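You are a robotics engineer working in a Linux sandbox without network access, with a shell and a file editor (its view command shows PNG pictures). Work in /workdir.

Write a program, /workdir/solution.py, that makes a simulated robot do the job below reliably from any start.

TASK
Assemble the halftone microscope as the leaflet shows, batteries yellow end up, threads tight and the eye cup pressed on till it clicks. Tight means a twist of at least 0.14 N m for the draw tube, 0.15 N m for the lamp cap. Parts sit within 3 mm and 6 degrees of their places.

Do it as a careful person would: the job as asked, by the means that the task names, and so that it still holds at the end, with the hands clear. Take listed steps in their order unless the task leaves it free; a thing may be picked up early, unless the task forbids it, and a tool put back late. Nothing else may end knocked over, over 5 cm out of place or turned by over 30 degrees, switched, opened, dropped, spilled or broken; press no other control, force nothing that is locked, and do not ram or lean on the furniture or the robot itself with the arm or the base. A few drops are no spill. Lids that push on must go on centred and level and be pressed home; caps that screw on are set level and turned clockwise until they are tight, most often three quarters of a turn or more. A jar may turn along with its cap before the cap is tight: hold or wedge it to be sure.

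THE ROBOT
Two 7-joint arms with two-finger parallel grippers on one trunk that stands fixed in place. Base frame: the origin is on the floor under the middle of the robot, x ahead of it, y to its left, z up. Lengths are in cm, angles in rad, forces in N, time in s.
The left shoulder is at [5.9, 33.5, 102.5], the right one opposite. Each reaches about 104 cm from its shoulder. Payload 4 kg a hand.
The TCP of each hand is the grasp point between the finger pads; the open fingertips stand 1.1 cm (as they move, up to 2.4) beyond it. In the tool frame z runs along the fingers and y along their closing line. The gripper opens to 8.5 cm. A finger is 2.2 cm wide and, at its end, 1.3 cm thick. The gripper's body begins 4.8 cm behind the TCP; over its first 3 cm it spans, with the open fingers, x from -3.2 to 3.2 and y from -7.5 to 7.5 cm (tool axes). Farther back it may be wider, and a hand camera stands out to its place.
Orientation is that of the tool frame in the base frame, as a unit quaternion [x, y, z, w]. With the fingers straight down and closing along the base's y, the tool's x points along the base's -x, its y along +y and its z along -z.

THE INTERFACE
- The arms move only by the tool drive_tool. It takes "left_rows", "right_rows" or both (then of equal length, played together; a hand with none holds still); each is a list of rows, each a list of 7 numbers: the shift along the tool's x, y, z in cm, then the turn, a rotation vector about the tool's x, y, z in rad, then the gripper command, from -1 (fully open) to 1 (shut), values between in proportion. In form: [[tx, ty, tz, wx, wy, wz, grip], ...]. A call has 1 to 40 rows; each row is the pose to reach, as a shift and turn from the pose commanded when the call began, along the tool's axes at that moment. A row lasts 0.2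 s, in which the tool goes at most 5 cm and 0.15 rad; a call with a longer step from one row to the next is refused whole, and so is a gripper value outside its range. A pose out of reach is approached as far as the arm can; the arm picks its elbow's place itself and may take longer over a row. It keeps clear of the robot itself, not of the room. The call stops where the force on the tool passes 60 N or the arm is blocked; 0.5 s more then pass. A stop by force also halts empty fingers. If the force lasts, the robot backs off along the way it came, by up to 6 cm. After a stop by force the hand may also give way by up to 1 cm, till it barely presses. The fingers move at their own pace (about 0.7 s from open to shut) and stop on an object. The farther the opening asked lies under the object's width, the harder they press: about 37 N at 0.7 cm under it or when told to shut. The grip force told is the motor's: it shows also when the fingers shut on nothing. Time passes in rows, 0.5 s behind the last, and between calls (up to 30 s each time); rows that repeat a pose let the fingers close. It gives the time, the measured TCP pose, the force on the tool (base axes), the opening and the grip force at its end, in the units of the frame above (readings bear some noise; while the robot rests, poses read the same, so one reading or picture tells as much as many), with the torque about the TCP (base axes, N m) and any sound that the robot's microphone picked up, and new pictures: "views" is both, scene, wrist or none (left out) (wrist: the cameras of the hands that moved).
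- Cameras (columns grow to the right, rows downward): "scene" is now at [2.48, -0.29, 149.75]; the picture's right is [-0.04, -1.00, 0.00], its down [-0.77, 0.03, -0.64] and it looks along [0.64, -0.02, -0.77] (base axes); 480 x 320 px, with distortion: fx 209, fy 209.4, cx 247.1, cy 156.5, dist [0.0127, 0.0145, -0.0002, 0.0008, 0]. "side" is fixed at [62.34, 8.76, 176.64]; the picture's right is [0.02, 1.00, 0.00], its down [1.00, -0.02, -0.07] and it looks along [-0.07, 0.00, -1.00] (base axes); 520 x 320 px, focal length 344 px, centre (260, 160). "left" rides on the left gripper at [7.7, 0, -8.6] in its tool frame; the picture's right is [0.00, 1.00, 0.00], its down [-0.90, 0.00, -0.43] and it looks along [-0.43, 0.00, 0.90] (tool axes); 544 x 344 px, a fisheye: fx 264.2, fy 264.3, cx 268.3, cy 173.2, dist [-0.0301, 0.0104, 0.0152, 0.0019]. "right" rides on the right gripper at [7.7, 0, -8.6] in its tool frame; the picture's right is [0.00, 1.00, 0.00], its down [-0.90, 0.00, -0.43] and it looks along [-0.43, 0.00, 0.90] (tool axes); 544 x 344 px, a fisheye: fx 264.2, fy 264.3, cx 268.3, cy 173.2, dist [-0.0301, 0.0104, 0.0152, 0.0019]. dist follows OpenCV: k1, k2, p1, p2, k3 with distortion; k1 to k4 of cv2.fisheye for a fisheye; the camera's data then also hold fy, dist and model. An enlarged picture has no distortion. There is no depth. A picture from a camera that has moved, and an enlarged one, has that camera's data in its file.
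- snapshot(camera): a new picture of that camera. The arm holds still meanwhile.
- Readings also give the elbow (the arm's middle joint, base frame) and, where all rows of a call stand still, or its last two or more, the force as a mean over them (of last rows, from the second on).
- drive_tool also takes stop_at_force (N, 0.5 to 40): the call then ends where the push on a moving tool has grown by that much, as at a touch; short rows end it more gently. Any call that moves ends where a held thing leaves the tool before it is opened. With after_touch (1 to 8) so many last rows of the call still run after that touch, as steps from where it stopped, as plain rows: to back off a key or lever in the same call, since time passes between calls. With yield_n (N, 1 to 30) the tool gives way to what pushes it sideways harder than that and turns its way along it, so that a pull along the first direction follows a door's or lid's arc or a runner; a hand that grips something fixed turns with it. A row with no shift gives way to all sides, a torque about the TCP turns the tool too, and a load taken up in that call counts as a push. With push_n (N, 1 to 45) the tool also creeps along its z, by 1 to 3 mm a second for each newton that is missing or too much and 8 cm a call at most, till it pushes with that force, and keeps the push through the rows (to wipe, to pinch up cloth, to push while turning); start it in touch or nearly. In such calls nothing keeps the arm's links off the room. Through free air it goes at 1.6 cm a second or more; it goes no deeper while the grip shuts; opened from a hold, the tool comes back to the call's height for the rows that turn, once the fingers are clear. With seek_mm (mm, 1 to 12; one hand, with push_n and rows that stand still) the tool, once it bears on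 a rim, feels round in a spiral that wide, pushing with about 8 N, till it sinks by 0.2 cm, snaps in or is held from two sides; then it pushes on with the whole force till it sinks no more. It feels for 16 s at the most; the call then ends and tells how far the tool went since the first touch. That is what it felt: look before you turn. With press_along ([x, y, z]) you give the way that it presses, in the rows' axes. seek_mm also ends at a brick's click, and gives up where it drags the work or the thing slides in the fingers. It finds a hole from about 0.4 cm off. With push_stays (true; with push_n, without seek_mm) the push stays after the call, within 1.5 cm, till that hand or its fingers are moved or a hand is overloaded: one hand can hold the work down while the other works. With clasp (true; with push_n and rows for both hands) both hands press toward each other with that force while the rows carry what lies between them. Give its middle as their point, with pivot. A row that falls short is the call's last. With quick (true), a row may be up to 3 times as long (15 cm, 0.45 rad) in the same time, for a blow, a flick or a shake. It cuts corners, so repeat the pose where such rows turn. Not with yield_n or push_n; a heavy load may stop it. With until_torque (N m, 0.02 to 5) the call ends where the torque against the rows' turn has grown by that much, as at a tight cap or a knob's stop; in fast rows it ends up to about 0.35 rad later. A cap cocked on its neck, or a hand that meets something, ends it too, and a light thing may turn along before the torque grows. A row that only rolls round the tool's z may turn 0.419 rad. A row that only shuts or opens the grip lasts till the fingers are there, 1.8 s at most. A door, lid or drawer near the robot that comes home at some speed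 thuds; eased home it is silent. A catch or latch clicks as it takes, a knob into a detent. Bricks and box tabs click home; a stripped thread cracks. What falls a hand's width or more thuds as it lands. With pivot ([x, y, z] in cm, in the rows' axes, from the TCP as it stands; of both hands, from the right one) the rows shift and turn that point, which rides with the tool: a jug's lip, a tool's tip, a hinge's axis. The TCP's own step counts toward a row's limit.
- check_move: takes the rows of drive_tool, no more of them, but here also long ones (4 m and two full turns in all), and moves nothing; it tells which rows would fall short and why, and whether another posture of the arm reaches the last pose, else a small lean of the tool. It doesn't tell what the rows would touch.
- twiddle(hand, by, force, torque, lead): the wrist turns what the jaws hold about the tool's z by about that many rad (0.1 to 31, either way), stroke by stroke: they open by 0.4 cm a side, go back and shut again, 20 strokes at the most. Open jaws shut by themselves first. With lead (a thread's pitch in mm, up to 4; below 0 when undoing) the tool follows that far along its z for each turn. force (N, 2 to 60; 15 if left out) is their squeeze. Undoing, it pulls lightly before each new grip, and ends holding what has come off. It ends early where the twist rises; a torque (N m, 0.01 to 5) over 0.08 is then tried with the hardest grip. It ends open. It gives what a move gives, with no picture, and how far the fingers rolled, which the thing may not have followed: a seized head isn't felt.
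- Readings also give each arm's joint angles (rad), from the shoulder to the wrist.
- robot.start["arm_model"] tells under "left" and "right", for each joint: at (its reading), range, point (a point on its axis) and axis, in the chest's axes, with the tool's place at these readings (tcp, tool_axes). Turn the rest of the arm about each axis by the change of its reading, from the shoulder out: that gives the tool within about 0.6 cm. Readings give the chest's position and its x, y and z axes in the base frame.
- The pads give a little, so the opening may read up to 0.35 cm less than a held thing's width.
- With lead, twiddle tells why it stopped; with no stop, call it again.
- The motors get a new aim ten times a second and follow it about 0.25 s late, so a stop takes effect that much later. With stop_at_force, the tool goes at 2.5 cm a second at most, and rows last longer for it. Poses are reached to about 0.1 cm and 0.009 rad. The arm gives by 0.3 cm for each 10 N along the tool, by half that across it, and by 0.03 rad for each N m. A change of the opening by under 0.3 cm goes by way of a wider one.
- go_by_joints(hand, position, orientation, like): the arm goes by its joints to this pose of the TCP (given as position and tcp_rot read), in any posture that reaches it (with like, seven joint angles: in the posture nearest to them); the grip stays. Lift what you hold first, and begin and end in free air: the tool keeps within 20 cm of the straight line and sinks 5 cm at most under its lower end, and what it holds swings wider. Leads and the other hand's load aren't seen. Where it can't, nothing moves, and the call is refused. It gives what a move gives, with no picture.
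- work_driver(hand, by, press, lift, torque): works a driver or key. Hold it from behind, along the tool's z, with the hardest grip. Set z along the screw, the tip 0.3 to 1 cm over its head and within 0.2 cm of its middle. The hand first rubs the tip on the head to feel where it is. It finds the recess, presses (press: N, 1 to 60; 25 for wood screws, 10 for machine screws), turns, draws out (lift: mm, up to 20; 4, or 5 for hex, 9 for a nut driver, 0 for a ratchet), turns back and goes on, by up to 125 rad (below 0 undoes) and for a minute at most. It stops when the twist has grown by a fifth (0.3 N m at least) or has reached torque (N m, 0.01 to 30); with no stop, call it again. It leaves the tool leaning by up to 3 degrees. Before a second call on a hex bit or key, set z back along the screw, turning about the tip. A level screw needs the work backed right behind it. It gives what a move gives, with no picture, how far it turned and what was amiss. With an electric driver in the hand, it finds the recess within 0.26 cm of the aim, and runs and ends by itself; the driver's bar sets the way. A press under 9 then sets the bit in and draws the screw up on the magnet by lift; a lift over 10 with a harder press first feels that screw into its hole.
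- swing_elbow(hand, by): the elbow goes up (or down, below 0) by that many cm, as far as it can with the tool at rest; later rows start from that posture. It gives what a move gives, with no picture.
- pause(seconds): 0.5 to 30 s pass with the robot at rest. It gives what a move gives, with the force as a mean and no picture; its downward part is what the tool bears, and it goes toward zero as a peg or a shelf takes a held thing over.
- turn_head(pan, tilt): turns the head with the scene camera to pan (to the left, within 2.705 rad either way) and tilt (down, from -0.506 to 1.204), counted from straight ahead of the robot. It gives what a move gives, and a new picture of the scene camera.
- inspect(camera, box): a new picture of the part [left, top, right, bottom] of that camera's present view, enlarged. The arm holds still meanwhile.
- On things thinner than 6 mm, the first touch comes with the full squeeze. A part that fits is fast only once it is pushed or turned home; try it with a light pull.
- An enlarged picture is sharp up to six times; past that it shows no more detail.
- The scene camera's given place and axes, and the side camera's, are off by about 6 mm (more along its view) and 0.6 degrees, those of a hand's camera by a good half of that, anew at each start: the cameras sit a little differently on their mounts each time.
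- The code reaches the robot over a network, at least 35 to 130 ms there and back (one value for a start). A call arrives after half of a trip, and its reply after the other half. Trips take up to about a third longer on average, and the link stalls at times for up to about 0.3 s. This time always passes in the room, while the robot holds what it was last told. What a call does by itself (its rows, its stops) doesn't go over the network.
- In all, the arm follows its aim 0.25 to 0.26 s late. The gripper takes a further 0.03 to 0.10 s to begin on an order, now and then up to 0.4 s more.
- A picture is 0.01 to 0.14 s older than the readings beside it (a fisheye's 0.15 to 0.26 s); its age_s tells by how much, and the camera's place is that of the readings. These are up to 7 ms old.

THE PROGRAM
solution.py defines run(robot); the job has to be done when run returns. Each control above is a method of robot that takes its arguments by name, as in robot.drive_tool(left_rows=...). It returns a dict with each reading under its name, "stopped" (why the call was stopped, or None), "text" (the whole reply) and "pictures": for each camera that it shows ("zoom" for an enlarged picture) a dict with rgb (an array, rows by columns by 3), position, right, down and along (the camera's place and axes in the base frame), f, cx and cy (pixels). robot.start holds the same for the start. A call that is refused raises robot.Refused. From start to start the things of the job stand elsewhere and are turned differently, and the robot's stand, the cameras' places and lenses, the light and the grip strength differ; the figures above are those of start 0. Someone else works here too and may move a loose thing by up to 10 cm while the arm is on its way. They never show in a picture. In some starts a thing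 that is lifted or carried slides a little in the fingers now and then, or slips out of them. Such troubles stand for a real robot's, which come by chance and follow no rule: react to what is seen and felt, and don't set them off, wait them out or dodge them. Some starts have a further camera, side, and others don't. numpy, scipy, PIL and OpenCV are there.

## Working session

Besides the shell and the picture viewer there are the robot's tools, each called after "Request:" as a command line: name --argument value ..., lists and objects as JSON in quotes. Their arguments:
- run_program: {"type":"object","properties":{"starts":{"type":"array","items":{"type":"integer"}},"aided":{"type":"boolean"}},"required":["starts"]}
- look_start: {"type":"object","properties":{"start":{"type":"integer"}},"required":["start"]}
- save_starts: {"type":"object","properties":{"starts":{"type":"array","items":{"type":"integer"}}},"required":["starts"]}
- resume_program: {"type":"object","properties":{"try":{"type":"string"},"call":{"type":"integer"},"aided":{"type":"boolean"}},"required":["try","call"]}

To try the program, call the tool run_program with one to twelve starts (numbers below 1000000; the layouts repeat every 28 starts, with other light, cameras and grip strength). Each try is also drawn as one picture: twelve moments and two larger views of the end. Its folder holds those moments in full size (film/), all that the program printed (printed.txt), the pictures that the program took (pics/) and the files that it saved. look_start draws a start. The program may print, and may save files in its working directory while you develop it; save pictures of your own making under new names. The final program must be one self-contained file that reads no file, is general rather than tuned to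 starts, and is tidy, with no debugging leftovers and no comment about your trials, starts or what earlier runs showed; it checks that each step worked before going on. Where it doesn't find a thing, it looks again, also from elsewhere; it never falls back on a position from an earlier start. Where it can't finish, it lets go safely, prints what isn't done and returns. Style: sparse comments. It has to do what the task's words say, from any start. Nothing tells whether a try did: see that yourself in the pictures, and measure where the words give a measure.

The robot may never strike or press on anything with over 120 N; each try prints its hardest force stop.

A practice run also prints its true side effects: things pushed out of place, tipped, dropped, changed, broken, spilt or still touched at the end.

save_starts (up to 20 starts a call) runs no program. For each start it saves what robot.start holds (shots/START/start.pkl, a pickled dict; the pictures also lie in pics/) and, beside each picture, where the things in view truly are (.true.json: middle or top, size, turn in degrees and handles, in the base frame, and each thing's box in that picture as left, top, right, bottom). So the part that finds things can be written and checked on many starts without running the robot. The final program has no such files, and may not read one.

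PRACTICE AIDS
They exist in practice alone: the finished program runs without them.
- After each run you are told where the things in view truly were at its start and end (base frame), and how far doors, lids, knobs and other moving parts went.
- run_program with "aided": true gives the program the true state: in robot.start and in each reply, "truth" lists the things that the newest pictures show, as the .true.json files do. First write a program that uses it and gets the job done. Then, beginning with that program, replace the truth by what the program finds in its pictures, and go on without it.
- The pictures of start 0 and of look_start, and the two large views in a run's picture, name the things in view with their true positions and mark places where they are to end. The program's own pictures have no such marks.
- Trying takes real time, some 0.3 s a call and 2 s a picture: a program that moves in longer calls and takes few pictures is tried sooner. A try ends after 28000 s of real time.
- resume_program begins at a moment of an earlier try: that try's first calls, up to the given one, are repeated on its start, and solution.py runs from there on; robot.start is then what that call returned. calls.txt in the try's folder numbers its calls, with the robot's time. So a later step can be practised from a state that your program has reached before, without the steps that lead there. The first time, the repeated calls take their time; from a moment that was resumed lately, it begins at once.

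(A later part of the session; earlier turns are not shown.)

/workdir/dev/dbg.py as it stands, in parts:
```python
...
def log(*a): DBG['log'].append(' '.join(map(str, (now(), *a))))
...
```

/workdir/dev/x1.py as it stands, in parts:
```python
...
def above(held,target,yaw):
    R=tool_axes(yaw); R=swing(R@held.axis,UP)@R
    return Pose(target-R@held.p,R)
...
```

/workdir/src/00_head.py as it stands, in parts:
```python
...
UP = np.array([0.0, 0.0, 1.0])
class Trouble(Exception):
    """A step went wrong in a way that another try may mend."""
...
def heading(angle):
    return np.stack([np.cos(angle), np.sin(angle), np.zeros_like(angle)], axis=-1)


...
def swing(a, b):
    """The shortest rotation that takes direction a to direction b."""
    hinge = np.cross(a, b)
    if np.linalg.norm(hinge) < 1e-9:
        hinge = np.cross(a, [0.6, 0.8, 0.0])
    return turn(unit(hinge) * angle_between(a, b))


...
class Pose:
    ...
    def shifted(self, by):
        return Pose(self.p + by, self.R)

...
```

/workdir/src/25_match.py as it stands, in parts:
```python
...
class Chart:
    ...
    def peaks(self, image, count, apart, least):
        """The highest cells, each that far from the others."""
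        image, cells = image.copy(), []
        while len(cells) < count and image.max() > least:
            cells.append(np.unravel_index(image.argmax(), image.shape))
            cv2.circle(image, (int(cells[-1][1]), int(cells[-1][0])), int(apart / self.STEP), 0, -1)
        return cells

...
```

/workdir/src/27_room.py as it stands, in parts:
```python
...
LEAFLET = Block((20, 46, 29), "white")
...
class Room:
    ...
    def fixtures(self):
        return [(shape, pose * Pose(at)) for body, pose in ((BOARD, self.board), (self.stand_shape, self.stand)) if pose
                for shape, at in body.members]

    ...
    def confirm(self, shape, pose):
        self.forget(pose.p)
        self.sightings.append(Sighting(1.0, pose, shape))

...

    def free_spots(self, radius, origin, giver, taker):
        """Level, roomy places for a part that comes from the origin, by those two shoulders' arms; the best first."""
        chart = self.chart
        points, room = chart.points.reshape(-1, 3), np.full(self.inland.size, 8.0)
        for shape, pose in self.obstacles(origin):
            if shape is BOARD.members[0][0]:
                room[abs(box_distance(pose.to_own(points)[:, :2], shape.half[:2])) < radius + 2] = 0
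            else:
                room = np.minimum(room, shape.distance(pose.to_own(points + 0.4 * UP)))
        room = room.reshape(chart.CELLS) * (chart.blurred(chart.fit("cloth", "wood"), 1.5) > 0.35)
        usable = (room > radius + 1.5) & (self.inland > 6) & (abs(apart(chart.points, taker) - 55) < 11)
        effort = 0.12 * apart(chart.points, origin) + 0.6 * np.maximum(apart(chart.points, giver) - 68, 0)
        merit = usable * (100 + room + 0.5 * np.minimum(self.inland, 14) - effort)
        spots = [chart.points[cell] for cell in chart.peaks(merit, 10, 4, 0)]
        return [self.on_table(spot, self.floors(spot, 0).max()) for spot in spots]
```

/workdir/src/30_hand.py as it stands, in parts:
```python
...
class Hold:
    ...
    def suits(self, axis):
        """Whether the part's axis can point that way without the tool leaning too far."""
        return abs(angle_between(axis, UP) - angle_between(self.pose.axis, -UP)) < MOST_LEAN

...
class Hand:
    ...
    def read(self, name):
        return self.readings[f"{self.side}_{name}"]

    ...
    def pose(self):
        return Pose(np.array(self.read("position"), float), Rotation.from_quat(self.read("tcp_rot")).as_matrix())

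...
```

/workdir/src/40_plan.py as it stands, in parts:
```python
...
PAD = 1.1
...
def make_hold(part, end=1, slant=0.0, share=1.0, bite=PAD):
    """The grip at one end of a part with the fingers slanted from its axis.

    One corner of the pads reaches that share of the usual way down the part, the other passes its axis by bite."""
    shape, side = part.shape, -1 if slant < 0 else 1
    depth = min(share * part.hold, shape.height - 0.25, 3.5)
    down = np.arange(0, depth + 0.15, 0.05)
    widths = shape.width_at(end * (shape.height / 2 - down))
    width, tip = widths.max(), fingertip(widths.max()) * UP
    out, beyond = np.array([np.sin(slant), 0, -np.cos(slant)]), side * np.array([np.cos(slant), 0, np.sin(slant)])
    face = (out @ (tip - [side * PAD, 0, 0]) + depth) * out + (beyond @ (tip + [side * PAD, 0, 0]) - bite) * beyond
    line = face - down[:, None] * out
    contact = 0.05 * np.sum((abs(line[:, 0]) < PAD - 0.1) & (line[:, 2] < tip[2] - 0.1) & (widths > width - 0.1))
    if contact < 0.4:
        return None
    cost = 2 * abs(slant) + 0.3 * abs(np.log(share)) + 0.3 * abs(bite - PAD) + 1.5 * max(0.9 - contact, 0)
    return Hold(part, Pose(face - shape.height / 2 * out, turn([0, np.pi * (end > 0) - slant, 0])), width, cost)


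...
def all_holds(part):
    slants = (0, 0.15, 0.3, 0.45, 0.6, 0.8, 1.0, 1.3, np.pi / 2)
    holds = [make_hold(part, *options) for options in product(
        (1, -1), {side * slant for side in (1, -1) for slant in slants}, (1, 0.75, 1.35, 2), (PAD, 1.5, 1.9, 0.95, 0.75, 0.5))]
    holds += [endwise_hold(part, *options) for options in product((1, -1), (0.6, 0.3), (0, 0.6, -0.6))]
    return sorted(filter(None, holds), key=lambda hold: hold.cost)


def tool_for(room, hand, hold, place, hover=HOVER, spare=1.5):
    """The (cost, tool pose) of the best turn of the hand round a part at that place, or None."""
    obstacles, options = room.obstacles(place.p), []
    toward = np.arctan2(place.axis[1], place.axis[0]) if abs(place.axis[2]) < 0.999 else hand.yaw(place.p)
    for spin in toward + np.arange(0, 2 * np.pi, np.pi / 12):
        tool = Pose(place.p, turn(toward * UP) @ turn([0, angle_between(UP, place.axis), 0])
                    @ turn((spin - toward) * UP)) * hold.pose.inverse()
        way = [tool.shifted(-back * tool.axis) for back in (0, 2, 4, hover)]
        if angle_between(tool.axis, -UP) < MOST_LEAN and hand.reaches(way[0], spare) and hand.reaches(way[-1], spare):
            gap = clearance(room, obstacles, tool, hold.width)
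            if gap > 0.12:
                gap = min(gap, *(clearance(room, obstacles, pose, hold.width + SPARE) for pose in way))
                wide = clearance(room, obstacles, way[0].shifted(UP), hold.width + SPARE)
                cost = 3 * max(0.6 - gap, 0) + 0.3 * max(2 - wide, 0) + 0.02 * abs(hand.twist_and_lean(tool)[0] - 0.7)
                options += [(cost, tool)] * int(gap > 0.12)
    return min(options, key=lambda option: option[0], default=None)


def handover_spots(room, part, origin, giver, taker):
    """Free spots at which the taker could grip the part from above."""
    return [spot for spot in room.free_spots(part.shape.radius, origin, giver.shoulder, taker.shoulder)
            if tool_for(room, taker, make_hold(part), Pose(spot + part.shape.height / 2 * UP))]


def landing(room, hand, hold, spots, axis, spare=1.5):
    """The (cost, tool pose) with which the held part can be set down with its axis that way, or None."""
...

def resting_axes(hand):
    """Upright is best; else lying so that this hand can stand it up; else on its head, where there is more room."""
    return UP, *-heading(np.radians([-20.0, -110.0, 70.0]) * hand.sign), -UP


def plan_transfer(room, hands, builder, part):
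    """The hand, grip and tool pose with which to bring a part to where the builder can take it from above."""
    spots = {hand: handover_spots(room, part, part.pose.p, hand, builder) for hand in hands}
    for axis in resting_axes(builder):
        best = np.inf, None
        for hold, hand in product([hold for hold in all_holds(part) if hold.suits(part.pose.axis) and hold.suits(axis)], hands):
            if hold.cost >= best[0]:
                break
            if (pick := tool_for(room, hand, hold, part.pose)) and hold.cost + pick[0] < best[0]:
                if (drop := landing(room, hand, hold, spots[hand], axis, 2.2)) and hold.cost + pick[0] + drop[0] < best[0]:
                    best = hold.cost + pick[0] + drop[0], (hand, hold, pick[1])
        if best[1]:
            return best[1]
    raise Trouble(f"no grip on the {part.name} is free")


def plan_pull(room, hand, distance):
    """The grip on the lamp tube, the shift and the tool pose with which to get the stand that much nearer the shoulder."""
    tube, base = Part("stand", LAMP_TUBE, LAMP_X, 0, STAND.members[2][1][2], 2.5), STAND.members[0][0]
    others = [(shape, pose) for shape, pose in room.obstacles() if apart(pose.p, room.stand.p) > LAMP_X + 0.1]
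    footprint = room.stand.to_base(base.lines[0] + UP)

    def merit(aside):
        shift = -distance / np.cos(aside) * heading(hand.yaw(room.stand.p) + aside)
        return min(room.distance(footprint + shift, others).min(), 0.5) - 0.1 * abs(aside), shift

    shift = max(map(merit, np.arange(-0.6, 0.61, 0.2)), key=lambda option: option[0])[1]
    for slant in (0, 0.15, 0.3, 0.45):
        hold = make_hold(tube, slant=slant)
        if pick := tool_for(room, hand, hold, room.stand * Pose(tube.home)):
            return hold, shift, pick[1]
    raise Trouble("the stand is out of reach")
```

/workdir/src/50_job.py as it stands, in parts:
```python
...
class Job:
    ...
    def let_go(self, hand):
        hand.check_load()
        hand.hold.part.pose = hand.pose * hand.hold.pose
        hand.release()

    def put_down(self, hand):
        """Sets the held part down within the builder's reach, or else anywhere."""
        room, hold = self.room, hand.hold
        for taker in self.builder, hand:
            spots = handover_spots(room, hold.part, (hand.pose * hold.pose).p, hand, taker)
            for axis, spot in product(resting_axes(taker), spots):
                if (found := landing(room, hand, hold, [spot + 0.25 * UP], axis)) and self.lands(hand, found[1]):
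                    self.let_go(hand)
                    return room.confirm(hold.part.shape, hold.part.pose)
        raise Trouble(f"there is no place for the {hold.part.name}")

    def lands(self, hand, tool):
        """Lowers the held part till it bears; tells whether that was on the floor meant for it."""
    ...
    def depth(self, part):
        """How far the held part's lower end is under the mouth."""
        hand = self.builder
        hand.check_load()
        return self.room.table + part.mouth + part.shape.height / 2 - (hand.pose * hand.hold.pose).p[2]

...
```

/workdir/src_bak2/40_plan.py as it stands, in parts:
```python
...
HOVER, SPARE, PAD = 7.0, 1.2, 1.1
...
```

Request:
run_program --starts '[10,8,1,2,13,17,18]' --aided true

```text
start 10: the program ran to its end; ended at 2259 s after 1067 calls; force stops 0; side effects: none; picture: runs/028_start10/film.png
truly, at the start (base frame, cm): microscope stand middle [68.5, -21.6, 79.8], turned 58.0 degrees; objective lens middle [65.7, -7.8, 74.7], turned -56.0 degrees; spacer ring middle [53.6, -8.2, 74.7], turned 63.0 degrees; scale ring middle [57.4, 5.1, 75.6], turned 21.0 degrees; eyepiece middle [72.3, 15.8, 76.0], turned -45.0 degrees; lamp battery middle [55.0, -13.8, 76.5], turned 135.0 degrees; lamp battery middle [77.3, -5.4, 76.5], turned 40.0 degrees; draw tube middle [80.0, 1.2, 76.4], turned -139.0 degrees; eye cup middle [70.0, 28.4, 75.5], turned -173.0 degrees; lamp cap middle [56.3, -0.7, 75.9], turned -166.0 degrees; microscope parts board middle [60.4, 12.5, 75.5], turned -87.0 degrees
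truly, at the end (base frame, cm): microscope stand middle [68.6, -21.5, 79.8], turned 58.0 degrees; objective lens middle [67.2, -23.9, 78.3], turned -122.0 degrees; spacer ring middle [67.1, -23.9, 79.7], turned 80.0 degrees; scale ring middle [67.2, -23.9, 81.1], turned 9.0 degrees; eyepiece middle [67.1, -23.8, 85.6], turned 128.0 degrees; lamp battery middle [70.8, -18.0, 83.3], turned 126.0 degrees; lamp battery middle [70.9, -17.9, 78.3], turned 162.0 degrees; draw tube middle [67.1, -23.9, 83.2], turned -6.0 degrees; eye cup middle [67.1, -23.8, 87.9], turned -71.0 degrees; lamp cap middle [70.8, -18.0, 85.8], turned -98.0 degrees
truly, parts that move: plate cleaner flip lid turns from 0 (shut) to 140 (open) degrees: 125 at the start, 125 to 125 on the way, 125 at the end
 215 ## inject ('drop', 1, 1.0, 0.0) spacer ring
 220 ** spacer ring: injected drop
 350   seat spacer ring False 0.67 [-0.03 -0.07  1.97] tilt 0.45 home err [ 0.14  0.02 -2.02] tilt 25/0
 350 ** spacer ring: no grip on the spacer ring is free
 509   seat spacer ring False 0.67 [-0.03 -0.07  1.96] tilt 0.45 home err [ 0.13  0.04 -2.02] tilt 25/0
 509 ** spacer ring: no grip on the spacer ring is free
 548   seat spacer ring False 0.62 [-0.06 -0.08  1.87] tilt 0.45 home err [ 0.14  0.01 -2.02] tilt 25/0
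 548 ** spacer ring: no grip on the spacer ring is free
 710   seat spacer ring False 0.68 [-0.03 -0.07  1.99] tilt 0.45 home err [ 0.14  0.02 -2.02] tilt 25/0
 781   seat spacer ring False 0.44 None None home err [ 4.34 11.6   4.98] tilt 0/0
 997 ** draw tube: the fingers missed the draw tube
1009 identify [80.06  1.18 76.38] 0.08 True
1009 ** draw tube: the draw tube is not where it was
1164   seat draw tube False 0.15 None None home err [-12.46 -32.48   6.78] tilt 0/0
1418 ## inject ('cocked', 3) draw tube
1895 ## inject ('aim', 6, 0.25, 0.1) first battery
2259 end: loose 0, grip 30.2, 1 1 1 0.30 0.26 1 1 6 1 0.28, real 3777 s cpu 1005 mem 353

start 8: the program ran to its end; ended at 1718 s after 839 calls; force stops 0; side effects: none; picture: runs/028_start8/film.png
truly, at the start (base frame, cm): microscope stand middle [62.2, -30.4, 79.8], turned -174.0 degrees; objective lens middle [51.8, -6.1, 75.6], turned -150.0 degrees; spacer ring middle [50.1, -26.0, 74.7], turned -77.0 degrees; scale ring middle [67.4, -12.5, 74.7], turned -51.0 degrees; eyepiece middle [59.0, -12.7, 75.4], turned -170.0 degrees; lamp battery middle [48.4, -18.0, 76.5], turned 9.0 degrees; lamp battery middle [63.3, -6.4, 77.4], turned 102.0 degrees; draw tube middle [55.3, 20.4, 77.3], turned 173.0 degrees; eye cup middle [61.3, -19.2, 75.0], turned -55.0 degrees; lamp cap middle [47.6, 18.7, 75.9], turned 155.0 degrees; microscope parts board middle [58.3, 6.5, 75.5], turned -82.0 degrees
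truly, at the end (base frame, cm): microscope stand middle [62.3, -30.4, 79.8], turned -175.0 degrees; objective lens middle [65.0, -30.1, 78.3], turned -163.0 degrees; spacer ring middle [65.1, -30.1, 79.7], turned -90.0 degrees; scale ring middle [65.1, -30.1, 81.1], turned -69.0 degrees; eyepiece middle [65.1, -30.1, 85.6], turned -145.0 degrees; lamp battery middle [58.1, -30.7, 78.3], turned -6.0 degrees; lamp battery middle [58.1, -30.8, 83.3], turned 149.0 degrees; draw tube middle [65.1, -30.1, 83.2], turned -57.0 degrees; eye cup middle [65.1, -30.1, 87.9], turned -67.0 degrees; lamp cap middle [58.1, -30.7, 85.8], turned -119.0 degrees
truly, parts that move: plate cleaner flip lid turns from 0 (shut) to 140 (open) degrees: 125 at the start, 125 to 125 on the way, 125 at the end
 665 identify [ 61.02 -28.3   77.46] 0.23 False
 680 identify [47.65 18.66 75.83] 0.67 False
 695   found eyepiece [ 59.   -12.7   75.48] [ 0.16 -0.99  0.01] err [-0.    0.    0.08] tilt 90/90
 947 ## inject ('early', 6, 0.5) first battery
 958   seat first battery False 0.36 None None home err [10.58  1.23  3.63] tilt 90/0
 983 identify [ 58.8  -30.66  88.37] 0.15 True
1046 ** second battery: the second battery is not where it was
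1186   seat second battery False 0.41 None None home err [ 0.07 -0.05  5.03] tilt 0/0
1211   found second battery [ 47.66 -32.    74.76] [ 0.97  0.26 -0.  ] err [ 0.06 -0.    0.06] tilt 90/90
1290   found second battery [ 58.18 -43.01  74.73] [-0.94 -0.34 -0.  ] err [ 0.08 -0.01  0.03] tilt 90/90
1471 ## inject ('early', 8, 0.0) lamp cap
1483   seat lamp cap False 0.64 [-0.01 -0.02  0.49] tilt 0.01 home err [ 0.06  0.05 -0.47] tilt 0/0
1718 end: loose 0, grip 22.0, 1 1 1 0.26 1 1 1 1 0.24, real 2798 s cpu 645 mem 340

start 1: the program ran to its end; ended at 1814 s after 893 calls; force stops 0; side effects: none; picture: runs/028_start1/film.png
truly, at the start (base frame, cm): microscope stand middle [58.0, -15.2, 79.8], turned 92.0 degrees; objective lens middle [73.2, 9.8, 75.2], turned 168.0 degrees; spacer ring middle [53.4, 14.0, 75.6], turned 31.0 degrees; scale ring middle [78.1, 22.9, 74.7], turned -58.0 degrees; eyepiece middle [80.0, 16.6, 76.0], turned -9.0 degrees; lamp battery middle [63.0, 19.5, 77.4], turned -18.0 degrees; lamp battery middle [70.0, -8.9, 76.5], turned -137.0 degrees; draw tube middle [54.6, 6.0, 77.3], turned 26.0 degrees; eye cup middle [66.0, 37.2, 75.0], turned -52.0 degrees; lamp cap middle [76.8, 6.0, 75.0], turned -142.0 degrees; microscope parts board middle [62.2, 18.3, 75.5], turned -92.0 degrees
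truly, at the end (base frame, cm): microscope stand middle [58.1, -15.2, 79.8], turned 91.0 degrees; objective lens middle [58.2, -18.0, 78.3], turned 123.0 degrees; spacer ring middle [58.2, -18.0, 79.7], turned 31.0 degrees; scale ring middle [58.2, -18.0, 81.1], turned -29.0 degrees; eyepiece middle [58.2, -18.0, 85.6], turned -131.0 degrees; lamp battery middle [58.0, -11.0, 78.3], turned 4.0 degrees; lamp battery middle [58.0, -11.0, 83.3], turned -135.0 degrees; draw tube middle [58.2, -18.0, 83.2], turned 169.0 degrees; eye cup middle [58.2, -18.0, 87.9], turned 155.0 degrees; lamp cap middle [58.0, -11.0, 85.8], turned -28.0 degrees
 262 ## inject ('early', 0, 0.0) objective lens
 273   seat objective lens False 0.51 [-0.09 -0.01  3.65] tilt 0.15 home err [ 0.16  0.01 -3.44] tilt 21/0
 314 ** objective lens: the right hand was stopped: stopped in row 2 (right hand): the held thing left the tool; the commanded pose is now the measured one
 619 ## inject ('early', 2, 0.0) scale ring
 836 identify [ 61.29 -13.96  77.29] 0.26 True
1230 ## inject ('early', 6, 0.0) first battery
1241   seat first battery False 0.37 None None home err [0.03 0.08 0.06] tilt 0/0
1263 identify [ 58.13 -10.97  88.3 ] 0.15 True
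1327   seat first battery False 0.63 [-0.14 -0.02  5.23] tilt 0.06 home err [0.05 0.08 0.06] tilt 0/0
1327 ** first battery: no grip on the first battery is free
1366 ** second battery: the second battery is not where it was
1814 end: loose 0, grip 42.9, 1 0.27 1 1 1 0.28, real 3106 s cpu 826 mem 343

start 2: the program ran to its end; ended at 1655 s after 816 calls; force stops 0; side effects: none; picture: runs/028_start2/film.png
truly, at the start (base frame, cm): microscope stand middle [57.7, -14.3, 79.8], turned 79.0 degrees; objective lens middle [68.0, -8.8, 74.7], turned 170.0 degrees; spacer ring middle [61.4, -3.5, 74.7], turned 123.0 degrees; scale ring middle [48.1, 30.4, 75.6], turned -58.0 degrees; eyepiece middle [55.4, 20.9, 76.9], turned 34.0 degrees; lamp battery middle [74.0, 24.9, 76.5], turned 105.0 degrees; lamp battery middle [52.1, 1.8, 77.4], turned -24.0 degrees; draw tube middle [69.5, 7.8, 76.8], turned 74.0 degrees; eye cup middle [67.6, -18.8, 75.0], turned -29.0 degrees; lamp cap middle [58.8, -26.0, 75.0], turned -44.0 degrees; microscope parts board middle [57.4, 15.0, 75.5], turned -93.0 degrees; leaflet middle [91.6, 10.2, 87.3], turned -83.0 degrees
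truly, at the end (base frame, cm): microscope stand middle [57.6, -14.2, 79.8], turned 78.0 degrees; objective lens middle [57.1, -17.0, 78.3], turned 171.0 degrees; spacer ring middle [57.1, -16.9, 79.7], turned 162.0 degrees; scale ring middle [57.1, -16.9, 81.1], turned -138.0 degrees; eyepiece middle [57.1, -16.9, 85.6], turned -9.0 degrees; lamp battery middle [58.5, -10.1, 78.3], turned 48.0 degrees; lamp battery middle [58.5, -10.1, 83.3], turned -49.0 degrees; draw tube middle [57.1, -17.0, 83.2], turned -127.0 degrees; eye cup middle [57.1, -16.9, 87.9], turned 144.0 degrees; lamp cap middle [58.5, -10.1, 85.8], turned -61.0 degrees
truly, parts that move: plate cleaner flip lid turns from 0 (shut) to 140 (open) degrees: 125 at the start, 125 to 125 on the way, 125 at the end
 814 ## inject ('early', 4, 0.0) eyepiece
 860 ## inject ('drop', 5, 0.5, 0.0) eye cup
 865 ** eye cup: injected drop
1026   seat eye cup False 0.08 None None home err [-5.32  0.87 12.14] tilt 30/0
1363 ## inject ('early', 7, 0.0) second battery
1654 end: loose 0, grip 20.9, 1 1 1 0.26 1 1 0.22, real 2671 s cpu 596 mem 313

start 13: the program ran to its end; ended at 2340 s after 1125 calls; force stops 0; side effects: none; picture: runs/028_start13/film.png
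truly, at the start (base frame, cm): microscope stand middle [60.8, -28.1, 79.8], turned 104.0 degrees; objective lens middle [57.8, 2.7, 75.6], turned -78.0 degrees; spacer ring middle [62.8, -16.2, 74.7], turned -7.0 degrees; scale ring middle [63.3, -5.9, 75.6], turned -128.0 degrees; eyepiece middle [52.1, 27.5, 75.4], turned 8.0 degrees; lamp battery middle [65.1, 24.2, 76.5], turned 76.0 degrees; lamp battery middle [63.2, 3.5, 77.4], turned -115.0 degrees; draw tube middle [72.8, -23.9, 76.4], turned 14.0 degrees; eye cup middle [78.3, 0.4, 75.0], turned 105.0 degrees; lamp cap middle [75.7, 21.7, 75.0], turned 93.0 degrees; microscope parts board middle [62.8, 8.3, 75.5], turned -91.0 degrees
truly, at the end (base frame, cm): microscope stand middle [60.8, -28.1, 79.8], turned 104.0 degrees; objective lens middle [61.5, -30.8, 78.3], turned -121.0 degrees; spacer ring middle [61.4, -30.8, 79.7], turned 77.0 degrees; scale ring middle [61.4, -30.8, 81.1], turned -13.0 degrees; eyepiece middle [61.5, -30.7, 85.6], turned -99.0 degrees; lamp battery middle [59.8, -24.0, 83.3], turned -22.0 degrees; lamp battery middle [59.8, -24.0, 78.3], turned -127.0 degrees; draw tube middle [61.5, -30.8, 83.2], turned 180.0 degrees; eye cup middle [61.5, -30.7, 87.9], turned 173.0 degrees; lamp cap middle [59.8, -24.0, 85.8], turned 21.0 degrees
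truly, parts that move: plate cleaner flip lid turns from 0 (shut) to 140 (open) degrees: 125 at the start, 125 to 125 on the way, 125 at the end
 161 ## inject ('drop', 0, 0.0, 0.0) objective lens
 166 ** objective lens: injected drop
 295   seat objective lens False 0.29 None None home err [  3.65 -33.29   2.68] tilt 0/0
 397 ** spacer ring: the fingers missed the spacer ring
 409 identify [ 62.82 -16.13  74.68] 0.09 True
 409 ** spacer ring: the spacer ring is not where it was
 547   seat spacer ring False 0.40 None None home err [ -5.77 -10.28   4.98] tilt 0/0
 721 ## inject ('drop', 3, 0.0, 0.0) draw tube
 726 ** draw tube: injected drop
 862   seat draw tube False 0.15 None None home err [-11.36  -6.79   6.78] tilt 0/0
1140   found eyepiece [52.09 27.48 75.41] [-0.15  0.99  0.01] err [-0.01 -0.02  0.01] tilt 90/89
1235 ** eyepiece: the right hand was stopped: stopped in row 16 (right hand): the held thing left the tool; the commanded pose is now the measured one
1373   seat eyepiece False 0.23 None None home err [  2.28 -17.01   9.68] tilt 0/0
1702 ## inject ('drop', 6, 0.0, 0.0) first battery
1707 ** first battery: injected drop
1840   seat first battery False 0.35 None None home err [ -3.39 -27.5    0.88] tilt 0/0
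2014 identify [ 63.35 -26.91  76.86] 0.23 True
2340 end: loose 0, grip 28.6, 1 1 1 0.27 1 1 1 1 0.26, real 3653 s cpu 956 mem 377

start 17: the program ran to its end; ended at 5510 s after 2308 calls; force stops 0; side effects: none; picture: runs/028_start17/film.png
truly, at the start (base frame, cm): microscope stand middle [58.0, -29.6, 79.8], turned 103.0 degrees; objective lens middle [68.2, -24.6, 74.7], turned 139.0 degrees; spacer ring middle [73.1, -13.1, 74.7], turned 99.0 degrees; scale ring middle [63.3, -6.5, 75.6], turned -160.0 degrees; eyepiece middle [65.6, 19.6, 76.9], turned -49.0 degrees; lamp battery middle [69.3, 13.0, 77.4], turned 144.0 degrees; lamp battery middle [72.8, -30.3, 76.5], turned 134.0 degrees; draw tube middle [60.4, 1.3, 77.3], turned 73.0 degrees; eye cup middle [66.8, 1.5, 75.9], turned -79.0 degrees; lamp cap middle [61.7, 11.1, 75.9], turned -134.0 degrees; microscope parts board middle [69.8, 4.7, 75.5], turned -92.0 degrees
truly, at the end (base frame, cm): microscope stand middle [58.1, -29.6, 79.8], turned 103.0 degrees; objective lens middle [58.7, -32.3, 78.3], turned 139.0 degrees; spacer ring middle [58.7, -32.3, 79.7], turned 155.0 degrees; scale ring middle [58.7, -32.3, 81.1], turned -167.0 degrees; eyepiece middle [58.7, -32.3, 85.6], turned 148.0 degrees; lamp battery middle [57.1, -25.5, 78.3], turned 112.0 degrees; lamp battery middle [69.3, -22.9, 74.7], turned -70.0 degrees; draw tube middle [58.7, -32.3, 83.2], turned -143.0 degrees; eye cup middle [58.7, -32.3, 87.9], turned -107.0 degrees; lamp cap middle [61.7, 11.1, 75.9], turned -134.0 degrees
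truly, parts that move: plate cleaner flip lid turns from 0 (shut) to 140 (open) degrees: 125 at the start, 125 to 125 on the way, 125 at the end
ond battery does not come to stand within reach
4273   seat second battery False 0.37 None None home err [0.07 0.02 5.04] tilt 0/0
4294   found second battery [ 69.2  -23.32  74.73] [-0.94 -0.34  0.  ] err [-0.   -0.02  0.03] tilt 90/90
4352   found second battery [ 69.2  -23.64  74.74] [-0.94 -0.35 -0.  ] err [ 0.   -0.04  0.04] tilt 90/90
4408   found second battery [ 68.77 -22.67  74.76] [-0.94 -0.34 -0.  ] err [-0.03  0.03  0.06] tilt 90/90
4474   found second battery [ 69.07 -22.52  74.73] [-0.94 -0.34 -0.  ] err [ 0.07 -0.02  0.03] tilt 90/90
4532 ** second battery: the second battery does not come to stand within reach
4541   seat second battery False 0.37 None None home err [0.04 0.02 5.04] tilt 0/0
4561   found second battery [ 69.12 -22.82  74.73] [-0.94 -0.34 -0.  ] err [ 0.02 -0.02  0.03] tilt 90/90
4623   found second battery [ 69.04 -22.77  74.73] [-0.94 -0.34 -0.  ] err [0.04 0.03 0.03] tilt 90/90
4690   found second battery [ 69.27 -22.73  74.72] [-0.94 -0.35 -0.  ] err [ 0.07 -0.03  0.02] tilt 90/90
4757   found second battery [ 69.19 -22.73  74.76] [-0.94 -0.34 -0.  ] err [-0.01  0.07  0.06] tilt 90/90
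4816 ** second battery: the second battery does not come to stand within reach
4946   seat second battery False 0.34 None None home err [0.05 0.04 5.04] tilt 0/0
4969   found second battery [ 69.24 -22.69  74.73] [-0.94 -0.34  0.  ] err [0.04 0.01 0.03] tilt 90/90
5032   found second battery [ 69.28 -22.74  74.72] [-0.94 -0.35 -0.  ] err [-0.02  0.06  0.02] tilt 90/90
5093   found second battery [ 69.26 -22.73  74.73] [-0.94 -0.33 -0.  ] err [-0.04 -0.03  0.03] tilt 90/90
5159   found second battery [ 69.32 -22.6   74.74] [-0.94 -0.34 -0.  ] err [ 0.02 -0.    0.04] tilt 90/90
5218 ** second battery: the second battery does not come to stand within reach
5228   seat second battery False 0.35 None None home err [0.04 0.04 5.04] tilt 0/0
5250   found second battery [ 69.52 -22.77  74.73] [-0.94 -0.34  0.  ] err [0.02 0.03 0.03] tilt 90/90
5317   found second battery [ 69.3  -22.89  74.73] [-0.94 -0.34 -0.  ] err [-0.    0.01  0.03] tilt 90/90
5381   found second battery [ 69.21 -22.72  74.75] [-0.94 -0.34 -0.  ] err [ 0.01 -0.02  0.05] tilt 90/90
5448   found second battery [ 69.25 -22.75  74.75] [-0.94 -0.33  0.  ] err [0.05 0.05 0.05] tilt 90/90
5505 ** second battery: the second battery does not come to stand within reach
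5505 ** Not done: second battery, lamp cap
5510 end: loose 2, grip 44.1, 1 1 1 0.40 1 1 1, real 7573 s cpu 3170 mem 415

start 18: the program ran to its end; ended at 2234 s after 1080 calls; force stops 0; side effects: none; picture: runs/028_start18/film.png
truly, at the start (base frame, cm): microscope stand middle [63.7, -25.6, 79.8], turned 4.0 degrees; objective lens middle [57.8, 10.8, 75.6], turned -115.0 degrees; spacer ring middle [75.7, -20.2, 74.7], turned -104.0 degrees; scale ring middle [76.7, 3.1, 74.7], turned 107.0 degrees; eyepiece middle [52.2, 3.9, 76.0], turned -158.0 degrees; lamp battery middle [52.4, -1.8, 76.5], turned 121.0 degrees; lamp battery middle [67.3, 21.6, 74.7], turned -180.0 degrees; draw tube middle [73.8, 27.1, 76.4], turned -41.0 degrees; eye cup middle [63.3, -12.9, 75.0], turned -109.0 degrees; lamp cap middle [78.3, -4.3, 75.0], turned 129.0 degrees; microscope parts board middle [64.0, 4.0, 75.5], turned -90.0 degrees
truly, at the end (base frame, cm): microscope stand middle [64.4, -25.7, 79.8], turned 4.0 degrees; objective lens middle [61.6, -25.8, 78.3], turned -147.0 degrees; spacer ring middle [61.6, -25.8, 79.7], turned -155.0 degrees; scale ring middle [61.6, -25.8, 81.1], turned 70.0 degrees; eyepiece middle [61.6, -25.8, 85.6], turned -147.0 degrees; lamp battery middle [68.6, -25.4, 83.3], turned 82.0 degrees; lamp battery middle [68.6, -25.4, 78.3], turned 29.0 degrees; draw tube middle [61.6, -25.8, 83.2], turned 90.0 degrees; eye cup middle [61.6, -25.8, 87.9], turned -124.0 degrees; lamp cap middle [68.6, -25.4, 85.8], turned -137.0 degrees
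truly, parts that move: plate cleaner flip lid turns from 0 (shut) to 140 (open) degrees: 125 at the start, 125 to 125 on the way, 125 at the end
 280 ## inject ('drop', 1, 0.8, 0.0) spacer ring
 286 ** spacer ring: injected drop
 418   seat spacer ring False 0.40 None None home err [-2.3   2.53  3.53] tilt 0/0
 470 ** spacer ring: the spacer ring has been moved
 601   seat spacer ring False 0.40 None None home err [-2.3   2.53  3.53] tilt 0/0
1269 ## inject ('drop', 5, 1.0, 0.0) eye cup
1275 ** eye cup: injected drop
1404   seat eye cup False 0.73 [-0.    0.07  0.11] tilt 0.00 home err [ 0.05 -0.15 -0.17] tilt 0/0
1463   found first battery [67.3  21.62 74.68] [-0.    1.   -0.01] err [-0.    0.02 -0.02] tilt 90/90
1730 ## inject ('drop', 8, 1.0, 0.0) lamp cap
1736 ** lamp cap: injected drop
1866   seat lamp cap False 0.64 [-0.03  0.35  0.5 ] tilt 0.00 home err [ 0.08 -0.3  -0.57] tilt 0/0
1917   hold lamp cap [-0.07  0.    0.1 ] tip 0.06 met 0.78 err [-0.   -0.01 -0.11] tilt 4/3
1973   seat lamp cap False 0.17 None None home err [ 0.48 12.42 10.73] tilt 0/0
2234 end: loose 0, grip 36.0, 1 1 1 0.34 1 1 1 1 0.27, real 3702 s cpu 1079 mem 363
```

```bash
cd /workdir; grep -n "inject" runs/028_start17/log.txt; n=$(grep -n "inject ('drop', 7" runs/028_start17/log.txt | cut -d: -f1); sed -n "$n,+32p" runs/028_start17/log.txt | cut -c1-220; echo; awk '$1>=340 && $1<=790' runs/028_start10/log.txt | cut -c1-200; echo;  awk '$1>=255 && $1<=400' runs/028_start1/log.txt | cut -c1-200
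```

```text
27: 442 ## inject ('drop', 2, 0.6, 0.0) scale ring
29: 447 ** scale ring: injected drop
53: 995 ## inject ('drop', 4, 0.3, 0.0) eyepiece
55:1000 ** eyepiece: injected drop
91:1553 ## inject ('drop', 7, 0.7, 0.0) second battery
93:1559 ** second battery: injected drop
1553 ## inject ('drop', 7, 0.7, 0.0) second battery
1556    ! right drive_tool ['heard: thud'] 
1559 ** second battery: injected drop
1615 map 16 stand [ 58.11 -29.55  74.04] board [69.85  4.74 74.04] leaflet [102.86   3.48  84.23]
1655 stand [ 58.1  -29.55  74.04] err [0.   0.05 0.04] tilt 0/0 [ 0.14 -0.31  0.06]
1655 parts secon(64,-27 0.36) lamp (62,11 0.70)
1686   seat second battery False 0.37 None None home err [0.06 0.05 5.04] tilt 0/0
1709 second battery at [ 63.25 -26.62  75.5 ] err [ 0.05 -0.02  0.  ] tilt 69/70
1709   found second battery [ 63.25 -26.62  75.5 ] [-0.91 -0.25  0.35] err [ 0.05 -0.02  0.  ] tilt 69/70
1751   took right slant 1.57 off [-0.11 -0.   -0.06] w 1.42/1.44 43.6 [0.133, 1.194, -0.002, 0.75]
1760   hold second battery [ 0.   -0.   -0.01] tip 0.00 met 0.71 err [0.03 0.04 0.07] tilt 90/90
1770   landed True [ 69.39 -24.4   74.74] [-0.94 -0.34 -0.  ] off [ 0.14  0.11 -0.26]
1784 second battery at [ 69.36 -24.5   74.71] err [0.06 0.   0.01] tilt 90/90
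1784   found second battery [ 69.36 -24.5   74.71] [-0.94 -0.35 -0.  ] err [0.06 0.   0.01] tilt 90/90
1824   took right slant 1.57 off [ 0.13 -0.   -0.12] w 5.00/5.00 43.7 [-0.03, 1.098, -0.389, 1.023]
1833   hold second battery [ 0.    0.   -0.05] tip 0.00 met 0.81 err [0.01 0.04 0.09] tilt 90/90
1842   landed True [ 69.33 -24.46  74.76] [-0.94 -0.34  0.  ] off [ 0.07  0.04 -0.29]
1853 second battery at [ 69.36 -24.51  74.69] err [ 0.06 -0.01 -0.01] tilt 90/90
1853   found second battery [ 69.36 -24.51  74.69] [-0.94 -0.34 -0.  ] err [ 0.06 -0.01 -0.01] tilt 90/90
1893   took right slant 1.57 off [0.11 0.   0.04] w 5.01/5.00 43.5 [-0.024, 1.096, -0.379, 1.018]
1901   hold second battery [-0.   -0.   -0.01] tip 0.00 met 0.86 err [ 0.04 -0.02 -0.  ] tilt 90/90
1910   landed True [ 69.17 -24.25  74.69] [-0.94 -0.34  0.  ] off [-0.07  0.01 -0.32]
1922 second battery at [ 69.18 -24.2   74.77] err [-0.02  0.    0.07] tilt 90/90
1922   found second battery [ 69.18 -24.2   74.77] [-0.94 -0.35 -0.  ] err [-0.02  0.    0.07] tilt 90/90
1961   took right slant 1.57 off [-0.05  0.    0.04] w 4.98/5.00 43.2 [-0.017, 1.091, -0.379, 1.03]
1969   hold second battery [-0.   -0.   -0.01] tip 0.00 met 0.83 err [0.   0.03 0.03] tilt 90/90
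1978   landed True [ 69.34 -24.28  74.74] [-0.94 -0.34 -0.  ] off [ 0.09 -0.03 -0.27]
1982 ** second battery: the second battery does not come to stand within reach
2036 map 16 stand [ 58.12 -29.55  74.04] board [69.86  4.76 74.04] leaflet [102.61   3.23  84.23]
2076 stand [ 58.09 -29.56  74.04] err [-0.01  0.04  0.04] tilt 0/0 [ 0.14 -0.31  0.06]
2076 parts secon(70,-24 0.36) lamp (62,11 0.72)
2109   seat second battery False 0.37 None None home err [0.06 0.02 5.04] tilt 0/0
2132 second battery at [ 69.35 -24.28  74.76] err [0.05 0.02 0.06] tilt 90/90

 350   seat spacer ring False 0.67 [-0.03 -0.07  1.97] tilt 0.45 home err [ 0.14  0.02 -2.02] tilt 25/0
 350 ** spacer ring: no grip on the spacer ring is free
 431 map 16 stand [ 68.66 -21.61  73.98] board [60.51 12.49 73.98] leaflet [101.23  13.87  84.18]
 471 stand [ 68.6  -21.62  73.98] err [ 0.1  -0.02 -0.02] tilt 0/0 [0.18 0.48 0.26]
 471 parts space(93,-8 0.51) scale(57,5 0.83) draw (80,1 0.52) eyepi(73,16 0.37) eye c(70,28 0.68) first(55,-14 0.55) secon(77,-5 0.48) lamp (56,-1 0.73)
 509   seat spacer ring False 0.67 [-0.03 -0.07  1.96] tilt 0.45 home err [ 0.13  0.04 -2.02] tilt 25/0
 509 ** spacer ring: no grip on the spacer ring is free
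 548   seat spacer ring False 0.62 [-0.06 -0.08  1.87] tilt 0.45 home err [ 0.14  0.01 -2.02] tilt 25/0
 548 ** spacer ring: no grip on the spacer ring is free
 630 map 16 stand [ 68.68 -21.63  73.98] board [60.44 12.49 73.98] leaflet [101.23  13.87  84.18]
 672 stand [ 68.62 -21.62  73.98] err [ 0.12 -0.02 -0.02] tilt 0/0 [0.18 0.48 0.26]
 672 parts space(70,-24 0.71) scale(58,5 0.81) draw (80,1 0.53) eyepi(73,16 0.35) eye c(70,28 0.66) first(55,-14 0.54) secon(77,-5 0.47) lamp (56,-1 0.72)
 710   seat spacer ring False 0.68 [-0.03 -0.07  1.99] tilt 0.45 home err [ 0.14  0.02 -2.02] tilt 25/0
 750   took right slant 0.45 off [-0.02  0.   -0.05] w 2.36/2.40 30.1 [-0.11, 0.976, -0.555, 1.098]
 762   hold spacer ring [-0.05  0.   -0.1 ] tip 0.00 met 0.66 err [-0.01  0.01 -0.02] tilt 1/0
 770   landed True [ 62.8  -35.6   74.78] [-0.  0.  1.] off [ 0.04 -0.09 -0.26]
 781   seat spacer ring False 0.44 None None home err [ 4.34 11.6   4.98] tilt 0/0

 258   hold objective lens [0. 0. 0.] tip 0.00 met 0.76 err [ 0.06 -0.03  0.01] tilt 0/0
 262 ## inject ('early', 0, 0.0) objective lens
 273   seat objective lens False 0.51 [-0.09 -0.01  3.65] tilt 0.15 home err [ 0.16  0.01 -3.44] tilt 21/0
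 313   took right slant 0.15 off [ 0.02  0.   -0.07] w 2.34/2.40 41.9 [0.04, 0.747, -0.41, 1.52]
 314    ! right drive_tool ['stopped in row 2 (right hand): the held thing left the tool; the commanded pose is now the measured one'] 
 314    move right at [ 57.42 -17.99  84.45] goal [ 57.18 -18.    91.37] turn [0. 0. 0.] [0.037, 0.742, -0.412, 1.529, 0.36, 0.883, 1.876] [34.11, -32.66, 133.53]
 314 ** objective lens: the right hand was stopped: stopped in row 2 (right hand): the held thing left the tool; the commanded pose is now the measured one
 367 map 16 stand [ 58.1  -15.16  74.06] board [62.23 18.37 74.06] leaflet [102.48  20.62  84.25]
 400 stand [ 58.07 -15.19  74.06] err [0.07 0.01 0.06] tilt 0/0 [ 0.08  0.35 -0.36]
 400 parts objec(69,28 0.28) space(53,14 0.72) scale(78,23 0.62) draw (55,6 0.70) eyepi(61,-14 0.44) eye c(66,37 0.82) first(63,20 0.36) secon(70,-9 0.49) lamp (77,6 0.51)
```

View /workdir/runs/028_start17/film.png

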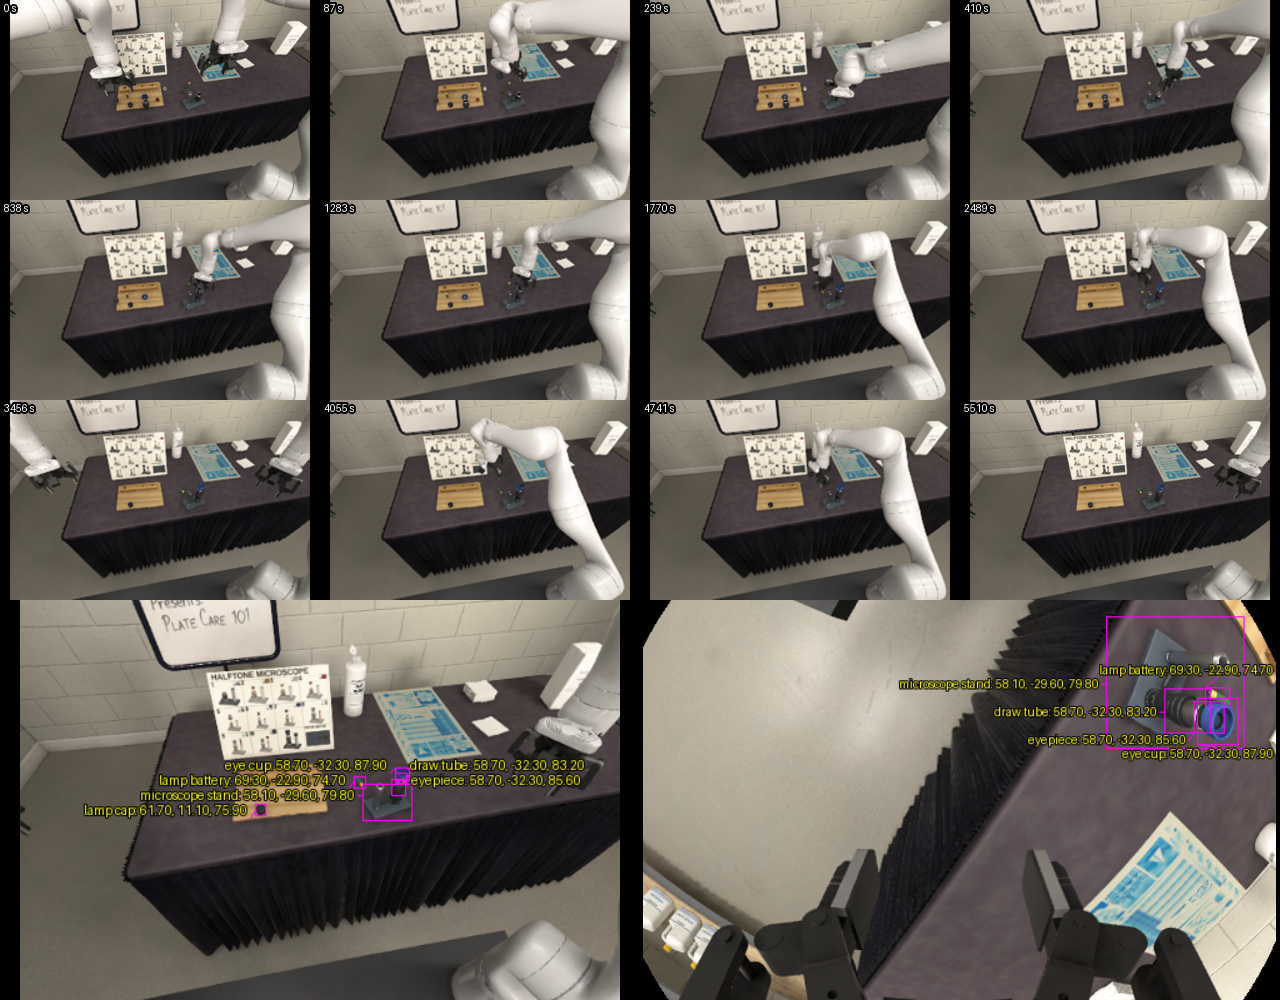

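```bash
cd /workdir && cp -r src src_bak6 && python - <<'E'
def sub(f,a,b):
    s=open(f).read(); assert s.count(a)==1,(f,a,s.count(a)); open(f,'w').write(s.replace(a,b))
s=open('src/40_plan.py').read()
a=s.index('def handover_spots'); b=s.index('def plan_pull')
s=s[:a]+'''def resting_axes(hand):
    """Upright is best; else lying so that this hand can stand it up; else on its head, where there is more room."""
    return UP, *-heading(np.radians([-20.0, -110.0, 70.0]) * hand.sign), -UP


def onward_holds(part, axis):
    """Grips that take a part on from resting that way: from its head to its side, to upright, to its mouth."""
    if axis[2] > 0.5:
        return [make_hold(part)]
    return [hold for hold in all_holds(part) if hold.suits(axis) and hold.suits(UP if axis[2] > -0.5 else heading(0.0))][:24]


def handover_places(room, part, origin, giver, taker, axis):
    """Free places at which the part can rest with its axis that way, and from which the taker can take it on."""
    holds, spots = onward_holds(part, axis), room.free_spots(part.shape.radius, origin, giver.shoulder, taker.shoulder)
    places = [Pose(spot + part.shape.depth(axis) * UP, swing(UP, axis)) for spot in spots]
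    return [place for place in places if any(tool_for(room, taker, hold, place, leaving=origin) for hold in holds)]


def plan_transfer(room, hands, builder, part):
    """The hand, grip and tool pose with which to bring a part nearer to where the builder can take it from above."""
    for axis in resting_axes(builder):
        places = {hand: handover_places(room, part, part.pose.p, hand, builder, axis) for hand in hands}
        best = np.inf, None
        for hold, hand in product([hold for hold in all_holds(part) if hold.suits(part.pose.axis) and hold.suits(axis)], hands):
            if hold.cost >= best[0]:
                break
            if places[hand] and (pick := tool_for(room, hand, hold, part.pose)) and hold.cost + pick[0] < best[0]:
                drops = (tool_for(room, hand, hold, place, spare=2.2, leaving=part.pose.p) for place in places[hand])
                if (drop := next(filter(None, drops), None)) and hold.cost + pick[0] + drop[0] < best[0]:
                    best = hold.cost + pick[0] + drop[0], (hand, hold, pick[1])
        if best[1]:
            return best[1]
    raise Trouble(f"no grip on the {part.name} is free")


'''+s[b:]
open('src/40_plan.py','w').write(s)
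sub('src/40_plan.py','''def tool_for(room, hand, hold, place, hover=HOVER, spare=1.5):
    """The (cost, tool pose) of the best turn of the hand round a part at that place, or None."""
    obstacles, options = room.obstacles(place.p), []
''','''def tool_for(room, hand, hold, place, hover=HOVER, spare=1.5):
    """The (cost, tool pose) of the best turn of the hand round a part at that place, or None."""
    obstacles, options = room.obstacles(hold.part), []
''')
E
sed -i 's/, leaving=origin//; s/, leaving=part.pose.p//' src/40_plan.py; grep -n "obstacles(" src/*.py
```

```text
src/27_room.py:91:    def obstacles(self, spot=None):
src/27_room.py:252:        for shape, pose in self.obstacles(origin):
src/40_plan.py:31:    obstacles, start, options = room.obstacles(), hand.pose, []
src/40_plan.py:55:    poses, sights, obstacles = [], [], room.obstacles()
src/40_plan.py:105:    obstacles, options = room.obstacles(hold.part), []
src/40_plan.py:160:    others = [(shape, pose) for shape, pose in room.obstacles() if apart(pose.p, room.stand.p) > LAMP_X + 0.1]
src/50_job.py:94:            views = self.look(hand, spot, 5, TWO_SIDES, room.obstacles(spot), least=0)
src/50_job.py:115:        views = self.look(hand, part.pose.p, 5, ALL_ROUND, room.obstacles(part.pose.p))
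src/50_job.py:371:            if clearance(room, room.obstacles(), hand.pose, hand.opening, hand.hold) < 2.5:
```

```bash
cd /workdir && python - <<'E'
def sub(f,a,b):
    s=open(f).read(); assert s.count(a)==1,(f,a,s.count(a)); open(f,'w').write(s.replace(a,b))
sub('src/27_room.py','''    def obstacles(self, spot=None):
        """Shapes and poses of all that is on the table, but for the round thing whose middle is at the spot."""
        things = self.fixtures() + [(part.shape, part.pose) for part in self.loose] + [(LEAFLET, self.leaflet)]
        return [(shape, pose) for shape, pose in things
                if pose and (spot is None or isinstance(shape, Block) or np.linalg.norm(pose.p - spot) > 0.5)]
''','''    def obstacles(self, but=None):
        """Shapes and poses of all that is on the table, but for that part."""
        things = [(shape, pose) for shape, pose in self.fixtures() if not but or shape is not but.shape]
        things += [(part.shape, part.pose) for part in self.loose if part is not but] + [(LEAFLET, self.leaflet)]
        return [(shape, pose) for shape, pose in things if pose]
''')
sub('src/27_room.py','''    def free_spots(self, radius, origin, giver, taker):
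        """Level, roomy places for a part that comes from the origin, by those two shoulders' arms; the best first."""
        chart = self.chart
''','''    def free_spots(self, part, origin, giver, taker):
        """Level, roomy places for a part that comes from the origin, by those two shoulders' arms; the best first."""
        chart, radius = self.chart, part.shape.radius
''')
sub('src/27_room.py','self.obstacles(origin)','self.obstacles(part)')
sub('src/27_room.py','chart.peaks(merit, 10, 4, 0)','chart.peaks(merit, 12, 4, 0)')
sub('src/40_plan.py','room.free_spots(part.shape.radius, origin','room.free_spots(part, origin')
sub('src/40_plan.py','''    if contact < 0.4:
        return None
    cost = 2 * abs(slant) + 0.3 * abs(np.log(share)) + 0.3 * abs(bite - PAD) + 1.5 * max(0.9 - contact, 0)
''','''    if contact < 0.3:
        return None
    cost = 2 * abs(slant) + 0.3 * (abs(np.log(share)) + abs(bite - PAD)) + 1.5 * max(0.9 - contact, 0) + 5 * (contact < 0.4)
''')
sub('src/50_job.py','room.obstacles(spot), least=0','room.obstacles(part), least=0')
sub('src/50_job.py','room.obstacles(part.pose.p))','room.obstacles(part))')
sub('src/50_job.py','''        for taker in self.builder, hand:
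            spots = handover_spots(room, hold.part, (hand.pose * hold.pose).p, hand, taker)
            for axis, spot in product(resting_axes(taker), spots):
                if (found := landing(room, hand, hold, [spot + 0.25 * UP], axis)) and self.lands(hand, found[1]):
                    self.let_go(hand)
                    return room.confirm(hold.part.shape, hold.part.pose)
''','''        for taker in self.builder, hand:
            for axis in filter(hold.suits, resting_axes(taker)):
                for place in handover_places(room, hold.part, (hand.pose * hold.pose).p, hand, taker, axis):
                    if (found := tool_for(room, hand, hold, place.shifted(0.25 * UP))) and self.lands(hand, found[1]):
                        self.let_go(hand)
                        return room.confirm(hold.part.shape, hold.part.pose)
''')
E
cat dev/b2.py
```

```text
exec(open('/workdir/dev/b1.py').read().split('def one')[0])
r=room_of(sys.argv[1])
H=[Hand(R,k,dict(R.start)) for k in ('left','right')]; b=H[1]
def chain(job):
    k,xy,tilt,hd=job
    for j,q in enumerate(r.parts): r.set_done(q,j<k)
    p=r.parts[k]; keep=p.pose
    for q in r.loose:
        if q is not p and q.pose and apart(q.pose.p,np.r_[xy,0])<5: q.pose=None
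    ax=turn(hd*UP)@turn([0,tilt,0])@UP; ax=-ax if p.shape in RINGS and ax@[-0.3,0,1]<0 else ax
    p.pose=Pose(r.on_table(np.array(xy),r.floors(np.r_[xy,74.],0).max()+p.shape.depth(ax)),swing(UP,ax)); steps=[]; t0=time.time()
    try:
        for _ in range(5):
            if tool_for(r,b,make_hold(p),p.pose): steps.append('OK'); break
            h,hold,tool=plan_transfer(r,H,b,p); sp=handover_spots(r,p,p.pose.p,h,b); p.pose=None
            d=next(filter(None,(landing(r,h,hold,sp,a) for a in resting_axes(b))))
            p.pose=d[1]*hold.pose
            if p.shape in RINGS and p.pose.axis@[-0.3,0,1]<0: p.pose=Pose(p.pose.p,swing(UP,-p.pose.axis))
            steps.append('%s%.1f(%.1f)->%.0f,%.0f T%.0f'%(h.side[0],angle_between(hold.pose.axis,-UP),hold.cost,*p.pose.p[:2],np.degrees(angle_between(p.pose.axis,UP))))
    except Trouble as e: steps.append('*** '+str(e))
    p.pose=keep
    return '%s %s T%.0f h%.1f: %s %.0fs'%(p.name[:8],xy,np.degrees(tilt),hd,' '.join(steps),time.time()-t0)
jobs=eval(sys.argv[2])
with mp.Pool(2) as pool:
    for o in pool.imap(chain,jobs): print(o,flush=True)
```

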